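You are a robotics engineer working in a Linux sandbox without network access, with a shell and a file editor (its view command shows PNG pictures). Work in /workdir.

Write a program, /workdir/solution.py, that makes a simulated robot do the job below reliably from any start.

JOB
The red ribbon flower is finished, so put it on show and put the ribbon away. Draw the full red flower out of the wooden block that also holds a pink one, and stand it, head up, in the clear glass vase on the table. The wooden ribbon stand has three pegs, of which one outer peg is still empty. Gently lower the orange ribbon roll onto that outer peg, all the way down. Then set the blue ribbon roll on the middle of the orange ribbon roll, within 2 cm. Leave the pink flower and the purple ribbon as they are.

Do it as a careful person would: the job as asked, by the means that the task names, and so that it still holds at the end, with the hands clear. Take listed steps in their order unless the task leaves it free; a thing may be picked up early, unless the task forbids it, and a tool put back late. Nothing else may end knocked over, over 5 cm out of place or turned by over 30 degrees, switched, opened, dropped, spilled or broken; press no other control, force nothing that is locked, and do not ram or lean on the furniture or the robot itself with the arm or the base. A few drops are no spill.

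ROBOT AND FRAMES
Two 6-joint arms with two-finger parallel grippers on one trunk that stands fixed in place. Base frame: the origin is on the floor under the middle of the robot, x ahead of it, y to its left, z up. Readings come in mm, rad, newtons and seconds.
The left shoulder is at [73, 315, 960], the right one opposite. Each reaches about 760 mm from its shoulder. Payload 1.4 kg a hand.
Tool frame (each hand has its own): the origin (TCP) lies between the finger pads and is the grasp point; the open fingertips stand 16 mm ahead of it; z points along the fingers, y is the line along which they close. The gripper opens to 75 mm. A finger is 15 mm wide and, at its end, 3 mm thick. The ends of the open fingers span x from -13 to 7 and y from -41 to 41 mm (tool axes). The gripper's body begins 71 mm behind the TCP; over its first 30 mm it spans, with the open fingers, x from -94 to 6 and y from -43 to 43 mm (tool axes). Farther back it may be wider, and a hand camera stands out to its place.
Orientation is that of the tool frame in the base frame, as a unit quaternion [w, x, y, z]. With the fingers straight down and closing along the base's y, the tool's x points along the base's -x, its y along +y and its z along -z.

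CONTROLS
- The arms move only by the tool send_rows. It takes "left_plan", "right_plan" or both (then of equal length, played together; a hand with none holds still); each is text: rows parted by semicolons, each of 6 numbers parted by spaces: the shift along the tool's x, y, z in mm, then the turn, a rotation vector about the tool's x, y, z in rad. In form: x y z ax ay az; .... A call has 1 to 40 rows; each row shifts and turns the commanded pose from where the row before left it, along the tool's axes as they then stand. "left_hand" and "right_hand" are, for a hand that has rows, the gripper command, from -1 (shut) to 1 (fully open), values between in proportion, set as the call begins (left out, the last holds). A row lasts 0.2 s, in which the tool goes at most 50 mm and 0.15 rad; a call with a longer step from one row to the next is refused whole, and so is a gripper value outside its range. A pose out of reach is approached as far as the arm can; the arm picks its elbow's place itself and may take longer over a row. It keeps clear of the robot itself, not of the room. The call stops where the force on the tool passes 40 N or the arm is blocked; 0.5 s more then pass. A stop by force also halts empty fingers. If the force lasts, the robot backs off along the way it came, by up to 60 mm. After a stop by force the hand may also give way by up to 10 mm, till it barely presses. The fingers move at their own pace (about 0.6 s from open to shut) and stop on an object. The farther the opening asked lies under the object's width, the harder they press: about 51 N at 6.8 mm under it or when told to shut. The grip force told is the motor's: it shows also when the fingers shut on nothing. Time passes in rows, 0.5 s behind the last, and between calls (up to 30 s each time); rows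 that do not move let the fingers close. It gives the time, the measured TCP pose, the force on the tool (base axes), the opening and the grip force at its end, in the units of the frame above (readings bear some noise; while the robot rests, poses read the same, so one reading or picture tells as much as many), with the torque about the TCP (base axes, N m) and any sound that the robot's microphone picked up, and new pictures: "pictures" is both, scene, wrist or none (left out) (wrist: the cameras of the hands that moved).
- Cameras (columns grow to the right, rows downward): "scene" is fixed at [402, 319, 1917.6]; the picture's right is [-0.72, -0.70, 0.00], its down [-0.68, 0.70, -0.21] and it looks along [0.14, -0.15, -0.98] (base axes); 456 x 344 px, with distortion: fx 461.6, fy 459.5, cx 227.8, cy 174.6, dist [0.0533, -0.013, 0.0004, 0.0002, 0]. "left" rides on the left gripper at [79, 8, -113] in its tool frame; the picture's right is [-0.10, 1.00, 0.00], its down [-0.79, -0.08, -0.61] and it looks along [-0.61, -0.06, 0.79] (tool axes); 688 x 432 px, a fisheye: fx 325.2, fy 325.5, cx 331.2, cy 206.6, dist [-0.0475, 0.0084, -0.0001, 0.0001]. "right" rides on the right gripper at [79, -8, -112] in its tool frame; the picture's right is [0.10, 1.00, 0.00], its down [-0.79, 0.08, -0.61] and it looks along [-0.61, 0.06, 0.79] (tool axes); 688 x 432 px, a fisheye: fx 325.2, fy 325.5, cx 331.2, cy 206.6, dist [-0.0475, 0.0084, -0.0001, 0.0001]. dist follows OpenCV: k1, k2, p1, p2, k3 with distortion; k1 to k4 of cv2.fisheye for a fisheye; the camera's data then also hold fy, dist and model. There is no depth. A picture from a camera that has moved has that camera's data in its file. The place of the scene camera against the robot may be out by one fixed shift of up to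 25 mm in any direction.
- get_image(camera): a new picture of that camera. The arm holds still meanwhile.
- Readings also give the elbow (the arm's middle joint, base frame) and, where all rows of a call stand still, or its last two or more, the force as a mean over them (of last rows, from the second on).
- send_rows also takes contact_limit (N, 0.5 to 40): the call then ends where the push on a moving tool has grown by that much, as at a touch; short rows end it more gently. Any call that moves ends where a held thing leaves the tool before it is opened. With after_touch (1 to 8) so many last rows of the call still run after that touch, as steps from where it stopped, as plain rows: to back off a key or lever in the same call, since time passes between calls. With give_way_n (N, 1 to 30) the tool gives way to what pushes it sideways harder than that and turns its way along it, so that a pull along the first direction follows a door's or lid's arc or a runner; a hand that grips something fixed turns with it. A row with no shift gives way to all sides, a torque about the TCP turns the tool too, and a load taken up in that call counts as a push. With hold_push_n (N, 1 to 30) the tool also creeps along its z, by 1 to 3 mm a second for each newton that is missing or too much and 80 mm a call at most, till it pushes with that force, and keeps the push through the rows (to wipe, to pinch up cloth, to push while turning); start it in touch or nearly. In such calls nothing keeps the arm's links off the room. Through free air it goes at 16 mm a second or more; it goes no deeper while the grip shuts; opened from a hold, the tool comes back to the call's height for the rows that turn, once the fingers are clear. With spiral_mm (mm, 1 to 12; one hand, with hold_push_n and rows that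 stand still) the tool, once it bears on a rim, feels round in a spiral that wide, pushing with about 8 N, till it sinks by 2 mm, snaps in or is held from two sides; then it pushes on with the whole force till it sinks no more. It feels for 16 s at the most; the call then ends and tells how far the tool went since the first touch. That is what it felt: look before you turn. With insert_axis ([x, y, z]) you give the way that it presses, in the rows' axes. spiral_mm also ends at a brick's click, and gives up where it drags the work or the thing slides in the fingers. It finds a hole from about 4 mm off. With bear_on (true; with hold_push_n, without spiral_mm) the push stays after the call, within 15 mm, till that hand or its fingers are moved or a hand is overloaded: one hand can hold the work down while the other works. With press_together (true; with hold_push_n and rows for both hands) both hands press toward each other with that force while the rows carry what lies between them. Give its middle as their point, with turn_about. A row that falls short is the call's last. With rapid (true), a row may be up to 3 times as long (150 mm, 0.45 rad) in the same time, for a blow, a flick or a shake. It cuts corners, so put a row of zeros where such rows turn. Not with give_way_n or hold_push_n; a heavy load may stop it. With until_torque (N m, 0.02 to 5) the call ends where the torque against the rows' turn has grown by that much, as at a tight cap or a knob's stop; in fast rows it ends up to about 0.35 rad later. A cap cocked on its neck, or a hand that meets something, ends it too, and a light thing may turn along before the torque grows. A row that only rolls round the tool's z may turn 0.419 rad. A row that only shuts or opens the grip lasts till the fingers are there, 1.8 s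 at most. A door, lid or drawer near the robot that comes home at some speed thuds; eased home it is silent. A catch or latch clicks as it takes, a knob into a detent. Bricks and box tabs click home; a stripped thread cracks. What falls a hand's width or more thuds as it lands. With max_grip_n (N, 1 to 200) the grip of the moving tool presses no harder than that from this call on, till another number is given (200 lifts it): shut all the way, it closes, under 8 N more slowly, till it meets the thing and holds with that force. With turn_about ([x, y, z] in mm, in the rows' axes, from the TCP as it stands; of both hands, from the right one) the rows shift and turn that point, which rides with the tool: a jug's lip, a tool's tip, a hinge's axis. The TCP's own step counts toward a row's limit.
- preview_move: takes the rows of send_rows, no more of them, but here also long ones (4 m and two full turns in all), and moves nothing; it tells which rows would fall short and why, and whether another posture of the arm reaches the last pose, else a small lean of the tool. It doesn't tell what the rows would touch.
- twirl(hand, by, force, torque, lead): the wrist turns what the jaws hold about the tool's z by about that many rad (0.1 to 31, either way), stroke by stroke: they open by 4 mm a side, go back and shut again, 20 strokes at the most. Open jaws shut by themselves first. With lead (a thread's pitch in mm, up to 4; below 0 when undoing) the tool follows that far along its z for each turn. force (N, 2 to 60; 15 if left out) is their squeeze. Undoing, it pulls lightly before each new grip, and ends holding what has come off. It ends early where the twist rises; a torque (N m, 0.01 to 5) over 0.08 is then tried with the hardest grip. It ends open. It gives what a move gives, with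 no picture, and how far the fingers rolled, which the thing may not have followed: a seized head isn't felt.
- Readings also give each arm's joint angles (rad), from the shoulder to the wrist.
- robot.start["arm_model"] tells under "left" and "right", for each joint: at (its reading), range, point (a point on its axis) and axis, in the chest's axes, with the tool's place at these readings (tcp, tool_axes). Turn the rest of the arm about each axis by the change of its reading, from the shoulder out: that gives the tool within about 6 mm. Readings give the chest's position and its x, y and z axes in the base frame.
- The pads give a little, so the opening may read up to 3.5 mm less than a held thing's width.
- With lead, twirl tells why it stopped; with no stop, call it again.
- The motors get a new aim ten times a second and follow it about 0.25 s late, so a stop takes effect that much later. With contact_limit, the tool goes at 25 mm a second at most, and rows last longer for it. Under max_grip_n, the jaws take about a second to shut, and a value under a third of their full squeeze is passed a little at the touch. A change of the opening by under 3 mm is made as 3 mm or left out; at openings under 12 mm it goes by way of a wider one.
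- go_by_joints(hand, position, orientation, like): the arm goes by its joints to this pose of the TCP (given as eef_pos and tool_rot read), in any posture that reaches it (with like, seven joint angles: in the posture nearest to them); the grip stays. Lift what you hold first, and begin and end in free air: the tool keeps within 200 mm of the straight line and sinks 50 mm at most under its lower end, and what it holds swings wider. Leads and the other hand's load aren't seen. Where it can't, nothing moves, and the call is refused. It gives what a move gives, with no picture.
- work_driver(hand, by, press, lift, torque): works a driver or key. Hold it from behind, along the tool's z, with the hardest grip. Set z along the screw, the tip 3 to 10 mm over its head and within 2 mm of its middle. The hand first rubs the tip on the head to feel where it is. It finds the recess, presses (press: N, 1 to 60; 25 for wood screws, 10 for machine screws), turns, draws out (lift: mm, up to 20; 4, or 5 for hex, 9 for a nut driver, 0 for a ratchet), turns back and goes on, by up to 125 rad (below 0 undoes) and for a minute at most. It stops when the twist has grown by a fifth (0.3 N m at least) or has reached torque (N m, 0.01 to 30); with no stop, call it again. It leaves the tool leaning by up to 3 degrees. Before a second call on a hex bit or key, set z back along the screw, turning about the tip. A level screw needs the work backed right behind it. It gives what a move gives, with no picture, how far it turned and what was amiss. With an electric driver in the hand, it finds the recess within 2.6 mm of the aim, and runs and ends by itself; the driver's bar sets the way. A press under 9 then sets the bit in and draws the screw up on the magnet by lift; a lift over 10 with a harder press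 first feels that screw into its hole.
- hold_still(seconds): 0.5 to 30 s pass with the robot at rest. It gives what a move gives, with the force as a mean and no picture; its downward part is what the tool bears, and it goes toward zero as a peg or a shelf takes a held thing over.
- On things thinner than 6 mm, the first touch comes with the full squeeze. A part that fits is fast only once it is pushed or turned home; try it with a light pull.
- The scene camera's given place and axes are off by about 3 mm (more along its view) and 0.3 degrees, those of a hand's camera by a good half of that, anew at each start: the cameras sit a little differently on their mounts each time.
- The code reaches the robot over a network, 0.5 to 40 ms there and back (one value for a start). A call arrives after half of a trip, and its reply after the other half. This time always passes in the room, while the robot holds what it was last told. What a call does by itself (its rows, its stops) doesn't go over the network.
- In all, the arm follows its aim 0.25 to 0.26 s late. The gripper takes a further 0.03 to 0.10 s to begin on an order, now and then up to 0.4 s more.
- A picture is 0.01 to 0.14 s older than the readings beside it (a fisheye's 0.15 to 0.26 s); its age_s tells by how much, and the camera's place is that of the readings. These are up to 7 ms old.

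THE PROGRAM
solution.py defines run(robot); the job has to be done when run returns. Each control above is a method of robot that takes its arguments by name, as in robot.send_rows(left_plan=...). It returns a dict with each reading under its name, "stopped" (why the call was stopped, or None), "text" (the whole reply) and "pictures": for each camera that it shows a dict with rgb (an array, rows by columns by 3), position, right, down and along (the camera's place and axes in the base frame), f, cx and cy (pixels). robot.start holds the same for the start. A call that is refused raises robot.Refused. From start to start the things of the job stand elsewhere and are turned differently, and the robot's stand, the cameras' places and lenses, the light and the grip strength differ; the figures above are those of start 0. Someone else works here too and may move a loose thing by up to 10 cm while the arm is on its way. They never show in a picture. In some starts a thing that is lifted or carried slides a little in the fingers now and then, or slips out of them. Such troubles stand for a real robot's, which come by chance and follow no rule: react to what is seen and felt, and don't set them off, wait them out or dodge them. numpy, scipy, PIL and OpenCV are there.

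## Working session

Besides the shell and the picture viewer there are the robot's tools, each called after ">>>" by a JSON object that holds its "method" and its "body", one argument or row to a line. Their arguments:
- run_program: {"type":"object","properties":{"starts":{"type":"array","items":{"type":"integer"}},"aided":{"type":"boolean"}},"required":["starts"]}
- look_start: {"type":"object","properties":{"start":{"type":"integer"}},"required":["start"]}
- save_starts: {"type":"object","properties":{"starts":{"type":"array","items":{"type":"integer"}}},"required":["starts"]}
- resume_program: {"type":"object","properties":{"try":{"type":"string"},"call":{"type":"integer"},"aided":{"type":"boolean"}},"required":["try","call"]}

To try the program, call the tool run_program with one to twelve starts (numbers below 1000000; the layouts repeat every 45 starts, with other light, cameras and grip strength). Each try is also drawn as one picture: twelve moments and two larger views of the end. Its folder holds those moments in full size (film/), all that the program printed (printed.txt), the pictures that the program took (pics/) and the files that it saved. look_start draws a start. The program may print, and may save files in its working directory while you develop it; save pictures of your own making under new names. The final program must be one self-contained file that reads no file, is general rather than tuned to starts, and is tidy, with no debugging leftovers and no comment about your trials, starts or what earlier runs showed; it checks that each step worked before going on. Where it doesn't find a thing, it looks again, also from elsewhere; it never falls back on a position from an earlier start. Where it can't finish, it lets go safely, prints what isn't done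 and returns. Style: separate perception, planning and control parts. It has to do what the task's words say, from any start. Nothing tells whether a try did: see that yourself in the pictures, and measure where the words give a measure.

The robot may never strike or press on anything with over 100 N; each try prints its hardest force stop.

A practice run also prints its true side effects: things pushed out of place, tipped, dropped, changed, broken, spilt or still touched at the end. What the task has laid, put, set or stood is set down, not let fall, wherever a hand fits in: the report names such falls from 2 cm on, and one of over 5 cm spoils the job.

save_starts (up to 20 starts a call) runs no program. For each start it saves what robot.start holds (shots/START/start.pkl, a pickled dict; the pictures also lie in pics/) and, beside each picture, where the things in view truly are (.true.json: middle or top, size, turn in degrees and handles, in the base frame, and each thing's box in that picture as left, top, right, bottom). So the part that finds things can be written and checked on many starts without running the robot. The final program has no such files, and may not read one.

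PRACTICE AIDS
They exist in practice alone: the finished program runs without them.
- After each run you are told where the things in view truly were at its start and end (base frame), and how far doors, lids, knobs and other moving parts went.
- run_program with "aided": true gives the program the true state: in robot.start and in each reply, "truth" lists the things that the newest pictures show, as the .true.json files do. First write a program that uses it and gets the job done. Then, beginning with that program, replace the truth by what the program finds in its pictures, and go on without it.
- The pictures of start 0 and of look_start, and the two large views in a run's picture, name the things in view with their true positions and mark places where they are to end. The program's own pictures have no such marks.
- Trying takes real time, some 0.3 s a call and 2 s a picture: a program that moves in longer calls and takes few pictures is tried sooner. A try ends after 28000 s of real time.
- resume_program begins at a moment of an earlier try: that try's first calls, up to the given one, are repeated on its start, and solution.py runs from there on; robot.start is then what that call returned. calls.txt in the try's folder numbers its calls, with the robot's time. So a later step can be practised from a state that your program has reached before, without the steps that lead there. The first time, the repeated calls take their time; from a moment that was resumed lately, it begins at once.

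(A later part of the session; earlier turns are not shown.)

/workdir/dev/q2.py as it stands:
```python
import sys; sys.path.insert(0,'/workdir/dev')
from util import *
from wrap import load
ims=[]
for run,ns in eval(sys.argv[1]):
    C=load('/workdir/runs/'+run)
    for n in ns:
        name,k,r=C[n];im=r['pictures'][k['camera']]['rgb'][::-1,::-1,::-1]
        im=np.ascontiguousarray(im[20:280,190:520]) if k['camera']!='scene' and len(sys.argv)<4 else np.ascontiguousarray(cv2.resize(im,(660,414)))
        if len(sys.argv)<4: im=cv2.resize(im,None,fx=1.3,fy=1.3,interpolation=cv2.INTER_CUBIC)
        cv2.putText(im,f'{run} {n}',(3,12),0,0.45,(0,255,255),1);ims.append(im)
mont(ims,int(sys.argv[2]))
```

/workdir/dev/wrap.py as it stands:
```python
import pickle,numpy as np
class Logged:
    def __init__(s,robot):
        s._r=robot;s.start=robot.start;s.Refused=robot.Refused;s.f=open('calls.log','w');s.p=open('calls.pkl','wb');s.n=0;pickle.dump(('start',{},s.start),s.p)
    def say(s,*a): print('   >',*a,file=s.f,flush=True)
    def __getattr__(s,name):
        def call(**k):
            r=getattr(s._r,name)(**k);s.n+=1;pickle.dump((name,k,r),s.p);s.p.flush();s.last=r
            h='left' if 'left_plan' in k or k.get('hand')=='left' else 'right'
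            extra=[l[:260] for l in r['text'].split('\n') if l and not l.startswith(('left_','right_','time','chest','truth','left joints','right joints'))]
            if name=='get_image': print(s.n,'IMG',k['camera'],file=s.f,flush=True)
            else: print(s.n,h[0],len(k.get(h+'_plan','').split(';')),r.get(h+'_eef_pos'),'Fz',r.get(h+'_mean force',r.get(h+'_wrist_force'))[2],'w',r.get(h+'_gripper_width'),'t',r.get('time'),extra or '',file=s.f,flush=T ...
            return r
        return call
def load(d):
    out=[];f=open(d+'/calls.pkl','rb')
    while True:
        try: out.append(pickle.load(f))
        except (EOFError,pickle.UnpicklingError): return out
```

>>> {"method": "run_program", "body": {
  "starts": [0,3,5,10,21,26],
  "aided": true
}}

```text
start 0: the program ran to its end; ended at 66 s after 25 calls; force stops 0; side effects: none; picture: runs/020_start0/film.png
truly, at the start (base frame, mm): finished flower middle [671.0, 480.0, 868.0], turned -90.0 degrees; glass vase middle [564.0, 234.0, 825.0], turned -84.0 degrees; ribbon roll middle [576.0, -68.0, 772.0], turned -24.0 degrees; third ribbon stand peg top [680.0, 35.0, 776.0], turned -90.0 degrees; ribbon roll middle [544.0, 133.0, 772.0], turned -34.0 degrees; glued petal middle [489.0, 483.0, 954.0], its own corners [[496.0, 491.0, 949.0], [481.0, 493.0, 963.0], [479.0, 476.0, 962.0], [495.0, 474.0, 949.0]], 84% lying open; glued petal middle [505.0, 506.0, 954.0], its own corners [[515.0, 503.0, 949.0], [508.0, 518.0, 962.0], [493.0, 511.0, 962.0], [500.0, 496.0, 949.0]], 84% lying open; glued petal middle [496.0, 480.0, 965.0], its own corners [[500.0, 488.0, 958.0], [493.0, 488.0, 977.0], [493.0, 472.0, 977.0], [500.0, 472.0, 958.0]], 44% lying open; glued petal middle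 [516.0, 500.0, 966.0], its own corners [[524.0, 497.0, 959.0], [523.0, 503.0, 979.0], [507.0, 503.0, 978.0], [508.0, 496.0, 958.0]], 42% lying open; finished flower middle [521.0, 480.0, 868.0], turned -90.0 degrees; glued petal middle [501.0, 456.0, 954.0], its own corners [[498.0, 466.0, 948.0], [489.0, 454.0, 963.0], [503.0, 444.0, 963.0], [512.0, 458.0, 950.0]], 82% lying open; glued petal middle [533.0, 503.0, 955.0], its own corners [[536.0, 492.0, 951.0], [545.0, 505.0, 965.0], [532.0, 515.0, 964.0], [523.0, 502.0, 950.0]], 78% lying open; glued petal middle [515.0, 461.0, 966.0], its own corners [[507.0, 464.0, 958.0], [506.0, 458.0, 978.0], [522.0, 457.0, 979.0], [524.0, 463.0, 959.0]], 38% lying open; glued petal middle [536.0, 480.0, 967.0], its own corners [[533.0, 472.0, 959.0], [539.0, 472.0, 979.0], [538.0, 488.0, 979.0], [533.0, 488.0, 959.0]], 37% lying open; glued petal middle [526.0, 454.0, 955.0], its own corners [[516.0, 457.0, 950.0], [521.0, 442.0, 964.0], [537.0, 448.0, 965.0], [532.0, 463.0, 951.0]], 81% lying open; glued petal middle [545.0, 476.0, 956.0], its own corners [[537.0, 469.0, 950.0], [552.0, 467.0, 965.0], [554.0, 483.0, 966.0], [540.0, 485.0, 950.0]], 80% lying open
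truly, at the end (base frame, mm): finished flower middle [569.0, 219.0, 858.0], turned 154.0 degrees; glass vase middle [564.0, 234.0, 825.0], turned -84.0 degrees; ribbon roll middle [576.0, -68.0, 772.0], turned -24.0 degrees; third ribbon stand peg top [680.0, 35.0, 776.0], turned -90.0 degrees; ribbon roll middle [544.0, 133.0, 772.0], turned -34.0 degrees; glued petal middle [576.0, 189.0, 953.0], its own corners [[581.0, 197.0, 947.0], [581.0, 192.0, 967.0], [572.0, 178.0, 964.0], [572.0, 184.0, 943.0]], 26% lying open; glued petal middle [602.0, 198.0, 950.0], its own corners [[605.0, 195.0, 939.0], [613.0, 192.0, 959.0], [599.0, 198.0, 965.0], [591.0, 201.0, 946.0]], 26% lying open; glued petal middle [579.0, 210.0, 947.0], its own corners [[587.0, 209.0, 939.0], [585.0, 218.0, 958.0], [570.0, 211.0, 960.0], [572.0, 202.0, 941.0]], 51% lying open; glued petal middle [607.0, 207.0, 941.0], its own corners [[608.0, 200.0, 931.0], [620.0, 205.0, 947.0], [608.0, 214.0, 953.0], [595.0, 208.0, 938.0]], 60% lying open; glued petal middle [563.0, 186.0, 944.0], its own corners [[569.0, 196.0, 940.0], [558.0, 190.0, 957.0], [555.0, 176.0, 951.0], [567.0, 180.0, 934.0]], 55% lying open; glued petal middle [582.0, 165.0, 942.0], its own corners [[575.0, 174.0, 939.0], [577.0, 162.0, 956.0], [591.0, 155.0, 949.0], [589.0, 167.0, 932.0]], 53% lying open; glued petal middle [608.0, 173.0, 939.0], its own corners [[599.0, 170.0, 931.0], [609.0, 160.0, 946.0], [617.0, 174.0, 950.0], [608.0, 184.0, 935.0]], 71% lying open; glued petal middle [617.0, 185.0, 927.0], its own corners [[608.0, 179.0, 922.0], [627.0, 174.0, 929.0], [629.0, 189.0, 935.0], [610.0, 195.0, 928.0]], 91% lying open; glued petal middle [574.0, 162.0, 929.0], its own corners [[569.0, 173.0, 929.0], [565.0, 155.0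, 938.0], [578.0, 148.0, 932.0], [583.0, 166.0, 923.0]], 88% lying open; glued petal middle [600.0, 163.0, 923.0], its own corners [[589.0, 166.0, 922.0], [598.0, 148.0, 927.0], [613.0, 156.0, 927.0], [604.0, 174.0, 921.0]], 98% lying open; glued petal middle [526.0, 454.0, 955.0], its own corners [[516.0, 457.0, 950.0], [521.0, 442.0, 964.0], [537.0, 448.0, 965.0], [532.0, 463.0, 951.0]], 81% lying open
the flower has slipped out of the fingers

start 3: the program ran to its end; ended at 454 s after 505 calls; force stops 0; side effects: roll orange is still touched; roll orange end is still touched; picture: runs/020_start3/film.png
truly, at the start (base frame, mm): finished flower middle [621.0, 230.0, 868.0], turned -90.0 degrees; glass vase middle [631.0, 123.0, 825.0], turned -15.0 degrees; ribbon roll middle [530.0, -298.0, 772.0], turned 159.0 degrees; third ribbon stand peg top [630.0, -215.0, 776.0], turned -90.0 degrees; ribbon roll middle [506.0, -80.0, 772.0], turned -158.0 degrees; glued petal middle [439.0, 233.0, 954.0], its own corners [[446.0, 241.0, 949.0], [431.0, 243.0, 963.0], [429.0, 226.0, 962.0], [445.0, 224.0, 949.0]], 84% lying open; ribbon end middle [522.0, -321.0, 773.0], its own corners [[502.0, -295.0, 760.0], [554.0, -323.0, 760.0], [554.0, -324.0, 785.0], [502.0, -295.0, 785.0]], 14% lying open; glued petal middle [455.0, 256.0, 954.0], its own corners [[465.0, 253.0, 949.0], [458.0, 268.0, 962.0], [443.0, 261.0, 962.0], [450.0, 246.0, 949.0]], 84% lying open; glued petal middle [446.0, 230.0, 965.0], its own corners [[450.0, 238.0, 958.0], [443.0, 238.0, 977.0], [443.0, 222.0, 977.0], [450.0, 222.0, 958.0]], 44% lying open; finished flower middle [471.0, 230.0, 868.0], turned -90.0 degrees; glued petal middle [466.0, 250.0, 966.0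], its own corners [[474.0, 247.0, 959.0], [473.0, 253.0, 979.0], [457.0, 253.0, 978.0], [458.0, 246.0, 958.0]], 42% lying open; glued petal middle [451.0, 206.0, 954.0], its own corners [[448.0, 216.0, 948.0], [439.0, 204.0, 963.0], [453.0, 194.0, 963.0], [462.0, 208.0, 950.0]], 82% lying open; glued petal middle [483.0, 253.0, 955.0], its own corners [[486.0, 242.0, 951.0], [495.0, 255.0, 965.0], [482.0, 265.0, 964.0], [473.0, 252.0, 950.0]], 78% lying open; glued petal middle [465.0, 211.0, 966.0], its own corners [[457.0, 214.0, 958.0], [456.0, 208.0, 978.0], [472.0, 207.0, 979.0], [474.0, 213.0, 959.0]], 38% lying open; glued petal middle [476.0, 204.0, 955.0], its own corners [[466.0, 207.0, 950.0], [471.0, 192.0, 964.0], [487.0, 198.0, 965.0], [482.0, 213.0, 951.0]], 81% lying open; glued petal middle [486.0, 230.0, 967.0], its own corners [[483.0, 222.0, 959.0], [489.0, 222.0, 979.0], [488.0, 238.0, 979.0], [483.0, 238.0, 959.0]], 37% lying open
truly, at the end (base frame, mm): finished flower middle [647.0, 127.0, 858.0], turned -8.0 degrees; glass vase middle [631.0, 123.0, 825.0], turned -15.0 degrees; ribbon roll middle [613.0, -220.0, 888.0], turned -134.0 degrees; third ribbon stand peg top [623.0, -217.0, 776.0], turned -92.0 degrees; ribbon roll middle [506.0, -80.0, 772.0], turned -158.0 degrees; ribbon end middle [630.0, -231.0, 887.0], its own corners [[600.0, -245.0, 876.0], [642.0, -201.0, 872.0], [642.0, -200.0, 897.0], [600.0, -244.0, 900.0]], 16% lying open; ribbon stand middle [626.0, -132.0, 807.0], turned -92.0 degrees; ribbon end middle [608.0, -67.0, 789.0], its own corners [[600.0, -50.0, 776.0], [621.0, -80.0, 776.0], [622.0, -80.0, 801.0], [600.0, -50.0, 801.0]], 18% lying open; ribbon roll middle [629.0, -47.0, 788.0], turned -175.0 degrees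; ribbon end middle [492.0, -104.0, 773.0], its own corners [[479.0, -91.0, 760.0], [508.0, -113.0, 760.0], [509.0, -113.0, 785.0], [479.0, -91.0, 785.0]], 17% lying open; ribbon offcut middle [776.0, -298.0, 761.0], its own corners [[760.0, -288.0, 762.0], [766.0, -308.0, 762.0], [790.0, -303.0, 761.0], [788.0, -295.0, 761.0]], 100% lying open; sponge middle [745.0, -380.0, 776.0]; hot glue stick middle [858.0, -395.0, 767.0], turned 0.0 degrees; glued petal middle [455.0, 256.0, 954.0], its own corners [[465.0, 253.0, 949.0], [458.0, 268.0, 962.0], [443.0, 261.0, 962.0], [450.0, 246.0, 949.0]], 85% lying open; glued petal middle [439.0, 233.0, 954.0], its own corners [[446.0, 241.0, 949.0], [431.0, 243.0, 963.0], [429.0, 226.0, 962.0], [445.0, 224.0, 949.0]], 84% lying open; hot glue stick middle [872.0, -395.0, 767.0], turned 0.0 degrees
the orange roll does not go down the peg

start 5: the program ran to its end; ended at 262 s after 202 calls; force stops 0; side effects: none; picture: runs/020_start5/film.png
truly, at the start (base frame, mm): finished flower middle [521.0, 130.0, 868.0], turned -90.0 degrees; glass vase middle [485.0, 7.0, 825.0], turned 132.0 degrees; ribbon roll middle [406.0, -371.0, 772.0], turned 114.0 degrees; third ribbon stand peg top [530.0, -315.0, 776.0], turned -90.0 degrees; ribbon roll middle [364.0, -237.0, 772.0], turned -8.0 degrees; ribbon end middle [388.0, -223.0, 773.0], its own corners [[393.0, -241.0, 760.0], [379.0, -207.0, 760.0], [378.0, -207.0, 785.0], [393.0, -241.0, 785.0]], 18% lying open; ribbon end middle [384.0, -382.0, 773.0], its own corners [[388.0, -349.0, 760.0], [405.0, -406.0, 760.0], [405.0, -406.0, 785.0], [388.0, -349.0, 785.0]], 15% lying open; glued petal middle [383.0, 153.0, 955.0], its own corners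 [[386.0, 142.0, 951.0], [395.0, 155.0, 965.0], [382.0, 165.0, 964.0], [373.0, 152.0, 950.0]], 78% lying open; glued petal middle [355.0, 156.0, 954.0], its own corners [[365.0, 153.0, 949.0], [358.0, 168.0, 962.0], [343.0, 161.0, 962.0], [350.0, 146.0, 949.0]], 84% lying open; glued petal middle [366.0, 150.0, 966.0], its own corners [[374.0, 147.0, 959.0], [373.0, 153.0, 979.0], [357.0, 153.0, 978.0], [358.0, 146.0, 958.0]], 42% lying open; finished flower middle [371.0, 130.0, 868.0], turned -90.0 degrees; ribbon stand middle [530.0, -230.0, 807.0], turned -90.0 degrees; glued petal middle [395.0, 126.0, 956.0], its own corners [[387.0, 119.0, 950.0], [402.0, 117.0, 965.0], [404.0, 133.0, 966.0], [390.0, 135.0, 950.0]], 80% lying open; glued petal middle [386.0, 130.0, 967.0], its own corners [[383.0, 122.0, 959.0], [389.0, 122.0, 979.0], [388.0, 138.0, 979.0], [383.0, 138.0, 959.0]], 37% lying open; glued petal middle [339.0, 133.0, 954.0], its own corners [[346.0, 141.0, 949.0], [331.0, 143.0, 963.0], [329.0, 126.0, 962.0], [345.0, 124.0, 949.0]], 84% lying open; glued petal middle [505.0, 156.0, 953.0], its own corners [[515.0, 153.0, 949.0], [508.0, 168.0, 962.0], [493.0, 161.0, 961.0], [500.0, 147.0, 948.0]], 86% lying open
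truly, at the end (base frame, mm): finished flower middle [497.0, 20.0, 859.0], turned -6.0 degrees; glass vase middle [485.0, 7.0, 825.0], turned 132.0 degrees; ribbon roll middle [534.0, -315.0, 788.0], turned 129.0 degrees; third ribbon stand peg top [533.0, -315.0, 776.0], turned -89.0 degrees; ribbon roll middle [534.0, -316.0, 813.0], turned 16.0 degrees; glued petal middle [355.0, 156.0, 954.0], its own corners [[365.0, 153.0, 949.0], [358.0, 168.0, 962.0], [343.0, 161.0, 962.0], [350.0, 146.0, 949.0]], 85% lying open; glued petal middle [366.0, 150.0, 966.0], its own corners [[374.0, 147.0, 959.0], [373.0, 153.0, 979.0], [357.0, 153.0, 978.0], [358.0, 146.0, 958.0]], 42% lying open; glued petal middle [383.0, 153.0, 955.0], its own corners [[386.0, 142.0, 951.0], [395.0, 155.0, 965.0], [382.0, 165.0, 964.0], [373.0, 152.0, 950.0]], 78% lying open; glued petal middle [339.0, 133.0, 954.0], its own corners [[346.0, 141.0, 949.0], [331.0, 143.0, 963.0], [329.0, 126.0, 962.0], [345.0, 124.0, 949.0]], 84% lying open; glued petal middle [346.0, 130.0, 965.0], its own corners [[350.0, 138.0, 958.0], [343.0, 138.0, 977.0], [343.0, 122.0, 977.0], [350.0, 122.0, 958.0]], 44% lying open; ribbon end middle [513.0, -332.0, 789.0], its own corners [[511.0, -299.0, 776.0], [539.0, -350.0, 776.0], [539.0, -350.0, 801.0], [511.0, -299.0, 801.0]], 14% lying open; glued petal middle [386.0, 130.0, 967.0], its own corners [[383.0, 122.0, 959.0], [389.0, 122.0, 979.0], [388.0, 138.0, 979.0], [383.0, 138.0, 959.0]], 37% lying open; glued petal middle [395.0, 126.0, 956.0], its own corners [[387.0, 119.0, 950.0], [402.0, 117.0, 965.0], [404.0, 133.0, 966.0], [390.0, 135.0, 950.0]], 80% lying open; finished flower middle [371.0, 130.0, 868.0], turned -90.0 degrees; glued petal middle [365.0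, 111.0, 966.0], its own corners [[357.0, 114.0, 958.0], [356.0, 108.0, 978.0], [372.0, 107.0, 979.0], [374.0, 113.0, 959.0]], 38% lying open; glued petal middle [351.0, 106.0, 954.0], its own corners [[348.0, 116.0, 948.0], [339.0, 104.0, 963.0], [353.0, 94.0, 963.0], [362.0, 108.0, 950.0]], 82% lying open

start 10: the program ran to its end; ended at 491 s after 562 calls; force stops 0; side effects: roll orange is still touched; roll orange end is still touched; picture: runs/020_start10/film.png
truly, at the start (base frame, mm): finished flower middle [571.0, 480.0, 868.0], turned -90.0 degrees; glass vase middle [491.0, 365.0, 825.0], turned -8.0 degrees; ribbon roll middle [422.0, -107.0, 772.0], turned -124.0 degrees; third ribbon stand peg top [580.0, 35.0, 776.0], turned -90.0 degrees; ribbon roll middle [411.0, 110.0, 772.0], turned 133.0 degrees; glued petal middle [389.0, 483.0, 954.0], its own corners [[396.0, 491.0, 949.0], [381.0, 493.0, 963.0], [379.0, 476.0, 962.0], [395.0, 474.0, 949.0]], 84% lying open; glued petal middle [405.0, 506.0, 954.0], its own corners [[415.0, 503.0, 949.0], [408.0, 518.0, 962.0], [393.0, 511.0, 962.0], [400.0, 496.0, 949.0]], 84% lying open; glued petal middle [396.0, 480.0, 965.0], its own corners [[400.0, 488.0, 958.0], [393.0, 488.0, 977.0], [393.0, 472.0, 977.0], [400.0, 472.0, 958.0]], 44% lying open; finished flower middle [421.0, 480.0, 868.0], turned -90.0 degrees; ribbon end middle [443.0, -120.0, 773.0], its own corners [[413.0, -134.0, 760.0], [452.0, -90.0, 760.0], [452.0, -90.0, 785.0], [413.0, -134.0, 785.0]], 14% lying open; glued petal middle [416.0, 500.0, 966.0], its own corners [[424.0, 497.0, 959.0], [423.0, 503.0, 979.0], [407.0, 503.0, 978.0], [408.0, 496.0, 958.0]], 42% lying open; glued petal middle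 [401.0, 456.0, 954.0], its own corners [[398.0, 466.0, 948.0], [389.0, 454.0, 963.0], [403.0, 444.0, 963.0], [412.0, 458.0, 950.0]], 82% lying open; glued petal middle [433.0, 503.0, 955.0], its own corners [[436.0, 492.0, 951.0], [445.0, 505.0, 965.0], [432.0, 515.0, 964.0], [423.0, 502.0, 950.0]], 78% lying open; glued petal middle [415.0, 461.0, 966.0], its own corners [[407.0, 464.0, 958.0], [406.0, 458.0, 978.0], [422.0, 457.0, 979.0], [424.0, 463.0, 959.0]], 38% lying open; glued petal middle [436.0, 480.0, 967.0], its own corners [[433.0, 472.0, 959.0], [439.0, 472.0, 979.0], [438.0, 488.0, 979.0], [433.0, 488.0, 959.0]], 37% lying open; glued petal middle [426.0, 454.0, 955.0], its own corners [[416.0, 457.0, 950.0], [421.0, 442.0, 964.0], [437.0, 448.0, 965.0], [432.0, 463.0, 951.0]], 81% lying open
truly, at the end (base frame, mm): finished flower middle [507.0, 383.0, 863.0], turned 9.0 degrees; glass vase middle [491.0, 365.0, 825.0], turned -8.0 degrees; ribbon roll middle [566.0, 22.0, 877.0], turned -115.0 degrees; third ribbon stand peg top [576.0, 32.0, 776.0], turned -91.0 degrees; ribbon roll middle [411.0, 110.0, 772.0], turned 133.0 degrees; ribbon end middle [585.0, 12.0, 875.0], its own corners [[561.0, -6.0, 865.0], [595.0, 42.0, 860.0], [592.0, 45.0, 884.0], [561.0, -5.0, 889.0]], 21% lying open; ribbon stand middle [577.0, 117.0, 807.0], turned -91.0 degrees; glued petal middle [388.0, 483.0, 954.0], its own corners [[396.0, 491.0, 949.0], [381.0, 493.0, 962.0], [378.0, 476.0, 962.0], [394.0, 474.0, 949.0]], 86% lying open; glued petal middle [396.0, 480.0, 965.0], its own corners [[400.0, 488.0, 958.0], [393.0, 488.0, 977.0], [392.0, 472.0, 977.0], [400.0, 472.0, 958.0]], 44% lying open; glued petal middle [401.0, 456.0, 954.0], its own corners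 [[398.0, 466.0, 948.0], [389.0, 454.0, 963.0], [402.0, 444.0, 963.0], [412.0, 458.0, 950.0]], 83% lying open; glued petal middle [404.0, 506.0, 954.0], its own corners [[415.0, 503.0, 949.0], [408.0, 518.0, 962.0], [393.0, 511.0, 962.0], [400.0, 496.0, 949.0]], 85% lying open; glued petal middle [415.0, 461.0, 966.0], its own corners [[407.0, 464.0, 958.0], [406.0, 458.0, 978.0], [422.0, 457.0, 979.0], [424.0, 463.0, 959.0]], 39% lying open; ribbon end middle [559.0, 182.0, 789.0], its own corners [[550.0, 199.0, 776.0], [572.0, 169.0, 776.0], [573.0, 169.0, 801.0], [550.0, 199.0, 801.0]], 18% lying open; glued petal middle [416.0, 500.0, 966.0], its own corners [[424.0, 497.0, 959.0], [423.0, 503.0, 979.0], [407.0, 502.0, 978.0], [408.0, 496.0, 958.0]], 41% lying open; glued petal middle [426.0, 454.0, 955.0], its own corners [[416.0, 457.0, 950.0], [421.0, 442.0, 964.0], [436.0, 448.0, 965.0], [432.0, 463.0, 951.0]], 81% lying open; ribbon roll middle [579.0, 202.0, 788.0], turned -174.0 degrees
the orange roll does not go down the peg

start 21: the program ran to its end; ended at 259 s after 182 calls; force stops 0; side effects: none; picture: runs/020_start21/film.png
truly, at the start (base frame, mm): finished flower middle [471.0, 280.0, 868.0], turned -90.0 degrees; glass vase middle [353.0, 169.0, 825.0], turned 131.0 degrees; ribbon roll middle [319.0, -178.0, 772.0], turned 65.0 degrees; third ribbon stand peg top [480.0, -165.0, 776.0], turned -90.0 degrees; ribbon roll middle [336.0, -55.0, 772.0], turned 60.0 degrees; glued petal middle [333.0, 303.0, 955.0], its own corners [[336.0, 292.0, 951.0], [345.0, 305.0, 965.0], [332.0, 315.0, 964.0], [323.0, 302.0, 950.0]], 78% lying open; finished flower middle [321.0, 280.0, 868.0], turned -90.0 degrees;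 glued petal middle [455.0, 306.0, 953.0], its own corners [[465.0, 303.0, 949.0], [458.0, 318.0, 962.0], [443.0, 311.0, 961.0], [450.0, 297.0, 948.0]], 86% lying open; glued petal middle [305.0, 306.0, 954.0], its own corners [[315.0, 303.0, 949.0], [308.0, 318.0, 962.0], [293.0, 311.0, 962.0], [300.0, 296.0, 949.0]], 84% lying open; glued petal middle [316.0, 300.0, 966.0], its own corners [[324.0, 297.0, 959.0], [323.0, 303.0, 979.0], [307.0, 303.0, 978.0], [308.0, 296.0, 958.0]], 42% lying open; glued petal middle [439.0, 284.0, 954.0], its own corners [[446.0, 291.0, 949.0], [431.0, 293.0, 963.0], [429.0, 277.0, 962.0], [445.0, 275.0, 949.0]], 83% lying open; glued petal middle [345.0, 276.0, 956.0], its own corners [[337.0, 269.0, 950.0], [352.0, 267.0, 965.0], [354.0, 283.0, 966.0], [340.0, 285.0, 950.0]], 80% lying open; glued petal middle [336.0, 280.0, 967.0], its own corners [[333.0, 272.0, 959.0], [339.0, 272.0, 979.0], [338.0, 288.0, 979.0], [333.0, 288.0, 959.0]], 37% lying open; glued petal middle [466.0, 299.0, 966.0], its own corners [[475.0, 296.0, 959.0], [474.0, 302.0, 979.0], [457.0, 302.0, 978.0], [458.0, 296.0, 958.0]], 40% lying open; glued petal middle [483.0, 303.0, 956.0], its own corners [[486.0, 293.0, 951.0], [494.0, 305.0, 965.0], [480.0, 315.0, 965.0], [472.0, 303.0, 950.0]], 77% lying open; flower stand middle [400.0, 280.0, 785.0], turned -90.0 degrees
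truly, at the end (base frame, mm): finished flower middle [364.0, 175.0, 858.0], turned -145.0 degrees; glass vase middle [350.0, 167.0, 825.0], turned 132.0 degrees; ribbon roll middle [488.0, -170.0, 788.0], turned 30.0 degrees; third ribbon stand peg top [487.0, -170.0, 776.0], turned -89.0 degrees; ribbon roll middle [486.0, -170.0, 813.0], turned 91.0 degrees; glued petal middle [302.0, 306.0, 953.0], its own corners [[313.0, 303.0, 949.0], [305.0, 317.0, 962.0], [290.0, 311.0, 961.0], [298.0, 296.0, 949.0]], 83% lying open; glued petal middle [313.0, 299.0, 966.0], its own corners [[322.0, 296.0, 959.0], [321.0, 302.0, 979.0], [304.0, 302.0, 978.0], [305.0, 296.0, 958.0]], 42% lying open; glued petal middle [331.0, 302.0, 956.0], its own corners [[334.0, 292.0, 951.0], [343.0, 304.0, 965.0], [329.0, 314.0, 964.0], [321.0, 302.0, 950.0]], 79% lying open; glued petal middle [286.0, 283.0, 953.0], its own corners [[294.0, 291.0, 948.0], [278.0, 293.0, 962.0], [276.0, 276.0, 962.0], [292.0, 274.0, 949.0]], 86% lying open; glued petal middle [294.0, 280.0, 965.0], its own corners [[297.0, 288.0, 957.0], [291.0, 288.0, 977.0], [290.0, 272.0, 977.0], [297.0, 271.0, 957.0]], 44% lying open; glued petal middle [333.0, 280.0, 967.0], its own corners [[330.0, 271.0, 959.0], [336.0, 271.0, 979.0], [335.0, 288.0, 979.0], [330.0, 288.0, 959.0]], 38% lying open; glued petal middle [312.0, 260.0, 966.0], its own corners [[304.0, 264.0, 958.0], [303.0, 258.0, 978.0], [319.0, 257.0, 979.0], [321.0, 263.0, 959.0]], 38% lying open; glued petal middle [342.0, 275.0, 956.0], its own corners [[334.0, 268.0, 950.0], [349.0, 266.0, 965.0], [351.0, 282.0, 966.0], [337.0, 285.0, 950.0]], 77% lying open; glued petal middle [298.0, 256.0, 954.0], its own corners [[295.0, 266.0, 948.0], [286.0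, 254.0, 963.0], [300.0, 244.0, 963.0], [309.0, 257.0, 950.0]], 84% lying open; finished flower middle [318.0, 279.0, 868.0], turned -91.0 degrees; glued petal middle [323.0, 253.0, 956.0], its own corners [[313.0, 257.0, 950.0], [318.0, 242.0, 964.0], [334.0, 248.0, 965.0], [329.0, 262.0, 951.0]], 80% lying open

start 26: the program ran to its end; ended at 340 s after 357 calls; force stops 0; side effects: roll orange is still touched; roll orange end is still touched; picture: runs/020_start26/film.png
truly, at the start (base frame, mm): finished flower middle [671.0, 380.0, 868.0], turned -90.0 degrees; glass vase middle [572.0, 154.0, 825.0], turned -28.0 degrees; ribbon roll middle [529.0, -185.0, 772.0], turned 151.0 degrees; third ribbon stand peg top [680.0, -65.0, 776.0], turned -90.0 degrees; ribbon roll middle [564.0, 27.0, 772.0], turned 167.0 degrees; ribbon end middle [518.0, -207.0, 773.0], its own corners [[502.0, -179.0, 760.0], [549.0, -214.0, 760.0], [549.0, -214.0, 785.0], [502.0, -179.0, 785.0]], 16% lying open; glued petal middle [505.0, 406.0, 954.0], its own corners [[515.0, 403.0, 949.0], [508.0, 418.0, 962.0], [493.0, 411.0, 962.0], [500.0, 396.0, 949.0]], 84% lying open; glued petal middle [489.0, 383.0, 954.0], its own corners [[496.0, 391.0, 949.0], [481.0, 393.0, 963.0], [479.0, 376.0, 962.0], [495.0, 374.0, 949.0]], 84% lying open; glued petal middle [496.0, 380.0, 965.0], its own corners [[500.0, 388.0, 958.0], [493.0, 388.0, 977.0], [493.0, 372.0, 977.0], [500.0, 372.0, 958.0]], 44% lying open; finished flower middle [521.0, 380.0, 868.0], turned -90.0 degrees; glued petal middle [516.0, 400.0, 966.0], its own corners [[524.0, 397.0, 959.0], [523.0, 403.0, 979.0], [507.0, 403.0, 978.0], [508.0, 396.0, 958.0]], 43% lying open; glued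 petal middle [533.0, 403.0, 955.0], its own corners [[536.0, 392.0, 951.0], [545.0, 405.0, 965.0], [532.0, 415.0, 964.0], [523.0, 402.0, 950.0]], 78% lying open; glued petal middle [501.0, 356.0, 954.0], its own corners [[498.0, 366.0, 948.0], [489.0, 354.0, 963.0], [503.0, 344.0, 963.0], [512.0, 358.0, 950.0]], 83% lying open; glued petal middle [515.0, 361.0, 966.0], its own corners [[507.0, 364.0, 958.0], [506.0, 358.0, 978.0], [522.0, 357.0, 979.0], [524.0, 363.0, 959.0]], 40% lying open; glued petal middle [536.0, 380.0, 967.0], its own corners [[533.0, 372.0, 959.0], [539.0, 372.0, 979.0], [538.0, 389.0, 979.0], [533.0, 389.0, 959.0]], 37% lying open; glued petal middle [545.0, 376.0, 956.0], its own corners [[537.0, 369.0, 950.0], [552.0, 367.0, 965.0], [554.0, 383.0, 966.0], [540.0, 385.0, 950.0]], 80% lying open
truly, at the end (base frame, mm): finished flower middle [587.0, 147.0, 858.0], turned -47.0 degrees; glass vase middle [572.0, 154.0, 825.0], turned -29.0 degrees; ribbon roll middle [662.0, -73.0, 888.0], turned -163.0 degrees; third ribbon stand peg top [668.0, -71.0, 776.0], turned -93.0 degrees; ribbon roll middle [564.0, 27.0, 772.0], turned 167.0 degrees; ribbon end middle [673.0, -89.0, 892.0], its own corners [[640.0, -90.0, 877.0], [691.0, -65.0, 877.0], [695.0, -63.0, 901.0], [640.0, -90.0, 900.0]], 26% lying open; ribbon stand middle [673.0, 14.0, 807.0], turned -93.0 degrees; glued petal middle [626.0, 107.0, 928.0], its own corners [[616.0, 113.0, 929.0], [623.0, 95.0, 937.0], [638.0, 98.0, 930.0], [631.0, 116.0, 922.0]], 87% lying open; ribbon end middle [657.0, 80.0, 789.0], its own corners [[649.0, 97.0, 776.0], [670.0, 67.0, 776.0], [670.0, 67.0, 801.0], [649.0, 97.0, 801.0]], 16% lying open; glued petal middle [640.0, 120.0, 938.0],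 its own corners [[629.0, 117.0, 934.0], [642.0, 110.0, 949.0], [653.0, 122.0, 946.0], [641.0, 129.0, 930.0]], 72% lying open; glued petal middle [647.0, 125.0, 923.0], its own corners [[636.0, 120.0, 921.0], [655.0, 113.0, 928.0], [661.0, 128.0, 927.0], [642.0, 136.0, 922.0]], 100% lying open; ribbon end middle [539.0, 15.0, 773.0], its own corners [[536.0, 34.0, 760.0], [547.0, -1.0, 760.0], [548.0, -1.0, 785.0], [536.0, 34.0, 785.0]], 17% lying open; glued petal middle [616.0, 118.0, 949.0], its own corners [[609.0, 127.0, 945.0], [614.0, 120.0, 964.0], [624.0, 109.0, 957.0], [619.0, 116.0, 938.0]], 28% lying open; glued petal middle [603.0, 117.0, 943.0], its own corners [[601.0, 128.0, 939.0], [597.0, 117.0, 956.0], [605.0, 104.0, 950.0], [610.0, 116.0, 933.0]], 54% lying open; ribbon roll middle [678.0, 99.0, 788.0], turned -176.0 degrees; glued petal middle [641.0, 146.0, 942.0], its own corners [[641.0, 140.0, 933.0], [653.0, 141.0, 949.0], [643.0, 152.0, 956.0], [631.0, 151.0, 939.0]], 49% lying open
the orange roll does not go down the peg
```

```bash
cd /workdir && cat > dev/lg.sh <<'E'
#!/bin/bash
# lg.sh run from_pattern nlines [skip]
sed -n "/$2/,\$p" /workdir/runs/$1/calls.log | grep -v -e IMG | tail -n +${4:-1} | head -$3 | cut -c1-${W:-140}
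E
chmod +x dev/lg.sh; W=260 dev/lg.sh 020_start0 'find_stem' 32 | tail -22; echo; grep -e '> M' -e '==' runs/020_start3/calls.log | cut -c6-100 | sed -n '6,40p'
```

```text
   > find_stem (array([686.7, 486.5, 802.1]), array([684.2, 489.2, 915.1]))
   > find_stem (array([687.1, 486.4, 802.1]), array([684.2, 489.2, 915.1]))
11 l 5 [677.6, 450.0, 893.0] Fz 2.7 w 50.0 t 37.5 
   > find_stem (array([688.7, 486. , 802.2]), array([685.5, 488.9, 915.2]))
   > find_stem (array([688.4, 486.1, 802.2]), array([685.5, 488.9, 915.2]))
13 l 3 [685.3, 470.1, 894.1] Fz 1.5 w 50.0 t 39.0 
   > find_stem (array([689.6, 485.7, 802.2]), array([686.3, 488.6, 915.2]))
   > find_stem (array([689.3, 485.8, 802.2]), array([686.4, 488.6, 915.2]))
15 l 2 [690.2, 481.5, 896.9] Fz 1.0 w 50.0 t 43.5 
16 l 2 [690.4, 481.9, 896.9] Fz 1.4 w 50.0 t 44.4 
17 l 2 [688.2, 481.4, 891.6] Fz 1.3 w 50.0 t 45.4 
18 l 2 [689.5, 481.7, 893.7] Fz -0.5 w 50.0 t 46.3 
19 l 5 [689.5, 481.8, 893.2] Fz 1.1 w 0.0 t 52.7 
20 l 16 [688.9, 481.7, 944.6] Fz -1.5 w 0.0 t 56.4 
   > find_stem (array([692.4, 483.8, 929.3]), array([688.6, 481.3, 874.5]))
   > == stand_flower
   > == locate_rim
22 l 22 [522.0, 260.3, 990.6] Fz 1.1 w 0.0 t 61.6 
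   > fit_near at [567.3 227.8 885.2] lean [-1.2  5.5] yaw 0 sup 0.85
24 l 12 [590.3, 221.2, 1040.1] Fz 1.5 w 0.0 t 65.9 
   > find_stem None
   > TROUBLE the flower has slipped out of the fingers

== come_over_peg
M h 17.7 shift [2. 2.] by [ 0.8 -1. ] lag [-2.2 -3.2 -2. ] held [ 7.5  1.1 17.3]
== enter (0, 0)
M h 15.8 shift [-1.1  2. ] by [ 0.8 -0.6] lag [-1.2 -3.8  1.9] held [ 7.7  1.  16.9]
M h 8.6 shift [-2.9  1.5] by [ 0.9 -0. ] lag [ 1.  -3.9  0.9] held [ 7.7  0.9 17.2]
M h 4.8 shift [-0.6  0.4] by [ 0.9 -0.4] lag [ 1.4 -3.8 -2.5] held [ 7.7  0.7 17.2]
M h 4.8 shift [-0.5  0.4] by [ 1.  -0.4] lag [ 1.7 -4.  -2.5] held [ 7.7  0.7 17.2]
M h 0.3 shift [ 1.6 -0.3] by [ 0.9 -0.7] lag [ 0.4 -4.  -5.2] held [ 7.6  1.  17.1]
M h 4.0 shift [-0.6 -0.4] by [ 0.9 -0.4] lag [ 0.7 -3.7 -2. ] held [ 7.3  0.7 17.3]
M h 4.0 shift [-0.6 -0.5] by [ 0.9 -0.4] lag [ 1.1 -3.4 -1.8] held [ 7.3  0.7 17.2]
M h 4.1 shift [-0.6 -0.6] by [ 1.  -0.4] lag [ 1.5 -3.1 -1.8] held [ 7.4  0.7 17.1]
M h 0.5 shift [ 1.  -0.6] by [ 0.9 -0.7] lag [ 0.7 -2.9 -5. ] held [ 7.5  0.9 17.1]
M h 1.8 shift [ 0.3 -0.6] by [ 0.9 -0.6] lag [ 0.5 -2.5 -3.8] held [ 7.7  1.1 17. ]
M h 2.1 shift [ 0.3 -0.6] by [ 0.9 -0.6] lag [ 0.3 -2.  -3.7] held [ 7.7  1.  17. ]
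M h 3.3 shift [-0.6 -0.7] by [ 1.  -0.4] lag [ 1.1 -2.  -2.6] held [ 7.6  0.9 17.1]
M h 3.3 shift [-0.8 -0.8] by [ 1.  -0.3] lag [ 1.6 -1.9 -2.2] held [ 7.7  0.8 17.2]
M h 2.9 shift [-0.2 -0.5] by [ 1.  -0.4] lag [ 1.8 -1.8 -2.8] held [ 7.6  0.6 17.1]
M h 0.5 shift [ 1.4 -0.6] by [ 0.9 -0.8] lag [ 0.8 -2.  -3.7] held [ 7.4  1.  17. ]
M h 0.5 shift [ 1.4 -0.4] by [ 0.9 -0.7] lag [-0.5 -1.8 -3.9] held [ 7.4  0.9 16.9]
M h 2.6 shift [ 0.1 -0.5] by [ 1.1 -0.5] lag [-0.8 -1.4 -1.7] held [ 7.2  1.  17.1]
M h 2.7 shift [-0.2 -0.4] by [ 1.  -0.4] lag [-0.7 -1.1 -0.1] held [ 7.2  1.  17.1]
M h 2.9 shift [-0.3 -0.4] by [ 1.  -0.4] lag [-0.3 -0.8  1.5] held [ 7.2  1.  17.1]
M h 2.9 shift [-0.7 -0.3] by [ 1.  -0.3] lag [ 0.4 -1.   3.2] held [ 7.4  0.8 17.1]
M h 2.8 shift [-0.9 -0.3] by [ 1.1 -0.2] lag [ 0.8 -0.8  3.1] held [ 7.4  0.8 17.2]
M h 0.7 shift [-0.2 -0.2] by [ 1.  -0.4] lag [ 1.1 -0.9  1.3] held [ 7.7  1.  17.2]
M h -2.6 shift [ 0.6 -0.2] by [ 0.9 -0.4] lag [ 0.5 -0.9 -0.1] held [ 7.7  1.1 17.1]
M h -2.9 shift [0.4 0.4] by [ 1.  -0.5] lag [ 0.1 -1.   1. ] held [ 7.9  0.6 16.9]
M h -2.5 shift [-0.6  0.6] by [ 0.9 -0.3] lag [ 0.8 -2.1  2.8] held [ 7.4  1.3 17.2]
M h -4.6 shift [-0.3  0.7] by [ 1.  -0.3] lag [ 0.9 -2.   2.1] held [ 7.4  0.8 16.9]
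M h -6.8 shift [-0.3  0.6] by [ 1.2 -0.2] lag [ 0.7 -2.3  1.8] held [ 7.6  0.6 17.3]
== slide_down (0, 0)
M h -14.9 shift [0.4 0.2] by [ 1.  -0.2] lag [ 0.6 -1.3  0.1] held [ 8.   0.4 16.8]
M h -14.2 shift [-1.6  0. ] by [0.9 0.3] lag [ 2.5 -1.2  0.8] held [ 7.8  0.8 17.3]
M h -14.4 shift [-1.7  0. ] by [1.  0.3] lag [ 2.4 -1.   0.5] held [ 7.7  0.7 17.3]
M h -17.7 shift [0.1 0.1] by [ 0.8 -0. ] lag [ 1.1 -1.6 -0.1] held [ 7.7  0.9 17.2]
```

```bash
cd /workdir && for s in 3 10 26; do echo; W=230 dev/lg.sh 020_start$s '== slide_down' 40 | grep -v -e fit_ | sed 's/the force on the tool changed.*//;s/   > //' | head -22; grep -e '== [esl]' runs/020_start$s/calls.log | cut -c9-14 | tr '\n' ' '; done
```

```text
== slide_down (0, 0)
112 r 6 [625.6, -220.7, 861.1] Fz -0.5 w 54.0 t 158.5 ["stopped in row 6 (right hand): 
M h -14.9 shift [0.4 0.2] by [ 1.  -0.2] lag [ 0.6 -1.3  0.1] held [ 8.   0.4 16.8]
114 r 6 [627.5, -220.6, 861.8] Fz 1.1 w 54.0 t 160.3 ["stopped in row 3 (right hand): 
M h -14.2 shift [-1.6  0. ] by [0.9 0.3] lag [ 2.5 -1.2  0.8] held [ 7.8  0.8 17.3]
116 r 6 [627.4, -220.4, 861.5] Fz 0.6 w 54.0 t 161.8 ["stopped in row 2 (right hand): 
M h -14.4 shift [-1.7  0. ] by [1.  0.3] lag [ 2.4 -1.   0.5] held [ 7.7  0.7 17.3]
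118 r 6 [625.8, -221.0, 858.3] Fz -0.2 w 54.0 t 163.7 ["stopped in row 4 (right hand): 
M h -17.7 shift [0.1 0.1] by [ 0.8 -0. ] lag [ 1.1 -1.6 -0.1] held [ 7.7  0.9 17.2]
120 r 6 [626.9, -220.4, 858.0] Fz -0.7 w 54.0 t 165.6 ["stopped in row 4 (right hand): 
M h -17.6 shift [-0.8  0.1] by [0.9 0.3] lag [ 2.2 -1.   0.1] held [ 7.5  1.  16.9]
== lift_off
122 r 8 [626.0, -220.7, 901.5] Fz -2.4 w 54.0 t 168.4 
M h 25.6 shift [0.5 0.4] by [ 1.  -0.7] lag [ 1.3 -1.3 -8. ] held [ 7.6  1.2 17.1]
== enter (1.3, 0)
124 r 3 [626.5, -219.9, 901.7] Fz -1.1 w 54.0 t 171.0 
M h 26.2 shift [-0.6  0.2] by [ 1.  -0.5] lag [ 0.4 -1.5 -1.8] held [ 7.3  0.6 17.2]
126 r 3 [628.3, -219.9, 898.6] Fz 1.6 w 54.0 t 172.8 
M h 22.9 shift [-2.4  0.1] by [ 1.  -0.1] lag [ 1.7 -2.4  1.1] held [ 7.5  0.8 17.4]
128 r 3 [627.5, -219.1, 890.4] Fz 0.4 w 54.0 t 174.3 
M h 14.7 shift [-1.5  0.1] by [ 1.  -0.2] lag [ 2.1 -2.3 -1.1] held [ 7.6  0.7 17.1]
130 r 3 [627.0, -218.9, 883.1] Fz 0.6 w 54.0 t 175.8 
stand_ locate locate enter  slide_ lift_o enter  lift_o enter  slide_ lift_o enter  lift_o enter  lift_o enter  lift_o enter  lift_o 
== slide_down (0, 0)
131 r 6 [578.1, 29.6, 862.2] Fz 0.3 w 54.3 t 171.7 ["stopped in row 2 (right hand): 
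M h -6.0 shift [1.  0.3] by [ 0.3 -0.3] lag [ 3.  -6.2  0.1] held [10.6 -1.1 17.4]
133 r 6 [577.9, 30.6, 859.0] Fz -0.2 w 54.3 t 173.9 ["stopped in row 5 (right hand): 
M h -9.2 shift [ 0.5 -1.2] by [-0.1 -0. ] lag [ 2.6 -5.3  0. ] held [10.5 -1.1 17.9]
135 r 6 [578.2, 30.1, 859.1] Fz -0.3 w 54.3 t 175.2 ["stopped in row 2 (right hand): 
M h -9.4 shift [ 0.6 -1.2] by [-0.1 -0. ] lag [ 2.9 -5.7  0.5] held [10.4 -1.1 17.9]
137 r 6 [578.4, 30.0, 858.8] Fz 0.3 w 54.3 t 176.7 ["stopped in row 2 (right hand): 
M h -9.4 shift [ 0.8 -1.1] by [-0.  -0.1] lag [ 3.1 -5.8  0.7] held [10.4 -1.  17.3]
== lift_off
139 r 7 [576.2, 29.3, 889.9] Fz -2.4 w 54.3 t 179.2 
M h 20.5 shift [0.9 0.1] by [ 0.8 -1.2] lag [  0.9  -6.5 -11.6] held [10.8 -0.8 17.6]
== enter (1.3, 0)
141 r 2 [578.7, 30.3, 892.5] Fz 0.0 w 54.3 t 181.8 
M h 22.9 shift [-1.6 -1.6] by [ 0.1 -0.1] lag [ 1.5 -6.2 -9. ] held [10.6 -0.9 17.2]
143 r 3 [578.3, 29.0, 887.4] Fz 1.1 w 54.3 t 183.5 
M h 18.3 shift [-1.3 -1.4] by [ 0.  -0.1] lag [ 1.5 -6.5 -8.1] held [10.6 -1.1 17.6]
145 r 3 [577.1, 29.4, 881.3] Fz 0.5 w 54.3 t 185.3 
M h 12.5 shift [-0.5 -0.9] by [ 0.1 -0.1] lag [ 0.4 -5.6 -8.1] held [10.8 -1.2 17.7]
147 r 3 [578.0, 29.3, 878.5] Fz 0.3 w 54.3 t 186.8 
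M h 9.7 shift [-1.2 -1.5] by [-0.2  0.2] lag [ 0.9 -5.5 -4.9] held [10.6 -0.9 17.7]
149 r 3 [577.4, 28.7, 873.6] Fz 0.3 w 54.3 t 188.3 
stand_ locate locate enter  slide_ lift_o enter  lift_o enter  slide_ lift_o enter  lift_o enter  lift_o enter  lift_o enter  lift_o 
== slide_down (0, 0)
90 r 6 [681.5, -59.8, 873.5] Fz -1.4 w 53.7 t 135.9 ["stopped in row 2 (right hand): 
M h -13.9 shift [1.1 0.9] by [ 0.5 -0.4] lag [-1.  -2.9 -0. ] held [21.4  1.5 13.1]
92 r 6 [680.8, -59.6, 870.9] Fz -0.6 w 53.7 t 137.2 ["stopped in row 2 (right hand): 
M h -15.3 shift [1.1 0.8] by [ 0.5 -0.4] lag [-1.8 -2.7 -0.4] held [21.1  1.4 13.1]
94 r 6 [681.8, -60.0, 869.4] Fz 0.3 w 53.7 t 138.5 ["stopped in row 2 (right hand): 
M h -16.0 shift [-0.   0.3] by [ 0.3 -0.1] lag [-1.  -3.2 -0.2] held [20.9  1.7 13.1]
96 r 6 [681.2, -59.6, 870.4] Fz -0.7 w 53.7 t 139.8 ["stopped in row 2 (right hand): 
M h -15.8 shift [0.6 0.6] by [ 0.5 -0.3] lag [-1.6 -2.8  0.8] held [21.3  1.4 13.1]
== lift_off
98 r 8 [683.3, -58.9, 925.0] Fz -1.4 w 53.7 t 142.5 
M h 38.5 shift [-1.4 -0.1] by [0.  1.2] lag [ 0.5 -2.1  5.6] held [21.3  1.3 13.3]
== enter (1.3, 0)
100 r 3 [682.3, -59.0, 914.5] Fz 1.4 w 53.7 t 145.1 
M h 28.0 shift [-0.3  0.2] by [0.3 0.3] lag [-0.3 -2.4  1.1] held [21.1  1.2 13.2]
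102 r 3 [682.8, -58.7, 910.8] Fz 0.4 w 53.7 t 146.6 
M h 24.1 shift [-1.2 -0.3] by [0.3 0.4] lag [-0.7 -2.7  3.4] held [20.9  1.6 13.3]
104 r 3 [683.2, -57.9, 902.3] Fz 1.2 w 53.7 t 148.2 
M h 15.6 shift [-1.7 -0.7] by [0.3 0.2] lag [-0.2 -2.   0.9] held [21.1  1.3 13.2]
106 r 3 [681.6, -58.7, 889.3] Fz 0.1 w 53.7 t 149.9 
M h 2.1 shift [0.3 0.1] by [ 0.6 -0.4] lag [-1.5 -2.6 -6.1] held [21.4  1.3 13.7]
108 r 2 [681.7, -58.9, 889.5] Fz -0.6 w 53.7 t 151.5 
stand_ locate locate enter  slide_ lift_o enter  slide_ lift_o enter  slide_ lift_o enter  lift_o enter  slide_ lift_o enter  lift_o enter  lift_o 
```

```bash
cd /workdir && python3 dev/q2.py "[('020_start0',[14,21,23,25])]" 2 full; python3 - <<'E'
import sys; sys.path.insert(0,'/workdir/dev')
from wrap import load
C=load('/workdir/runs/020_start0')
for n in (14,21,23,24,25):
    r=C[n][2];print(n,[(t['name'],t.get('centre')) for t in r.get('truth',[]) if 'flower' in t['name']],[l for l in r['text'].split('\n') if not l.startswith(('left','right','chest','truth'))])
E
grep -h ' l 5 .* w [0-9]\.' runs/020*/calls.log runs/020*/calls.log | sort -u | cut -c1-70
```

```text
14 [('finished flower', [671.0, 480.0, 868.0])] ['taken']
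21 [('finished flower', [670.0, 469.0, 916.0])] ['taken']
23 [('finished flower', [545.0, 261.0, 939.0])] ['taken']
24 [('finished flower', [569.0, 219.0, 858.0])] ['time: 65.9']
25 [('finished flower', [569.0, 219.0, 858.0])] ['taken']
17 l 5 [527.6, 134.7, 893.5] Fz 1.97 w 1.1 t 43.5 
17 l 5 [632.3, 233.8, 893.8] Fz 2.41 w 1.1 t 38.6 
19 l 5 [675.1, 382.3, 892.2] Fz 2.24 w 1.4 t 39.3 
19 l 5 [689.5, 481.8, 893.2] Fz 1.1 w 0.0 t 52.7 
20 l 5 [570.9, 484.1, 893.0] Fz 1.21 w 1.2 t 43.0 
26 l 5 [643.9, 128.6, 892.3] Fz 1.9 w 1.1 t 61.3 
28 l 5 [580.7, 147.0, 898.5] Fz 2.0 w 1.4 t 60.5 
30 l 5 [580.8, 145.6, 892.4] Fz 0.4 w 1.4 t 62.0 ["stopped in row 4 (l
30 l 5 [647.2, 125.9, 892.2] Fz 2.1 w 1.1 t 64.4 ["stopped in row 2 (l
31 l 5 [497.2, 378.6, 900.6] Fz 1.3 w 1.2 t 67.0 
33 l 5 [491.8, 15.9, 901.1] Fz 2.1 w 1.1 t 82.1 
```

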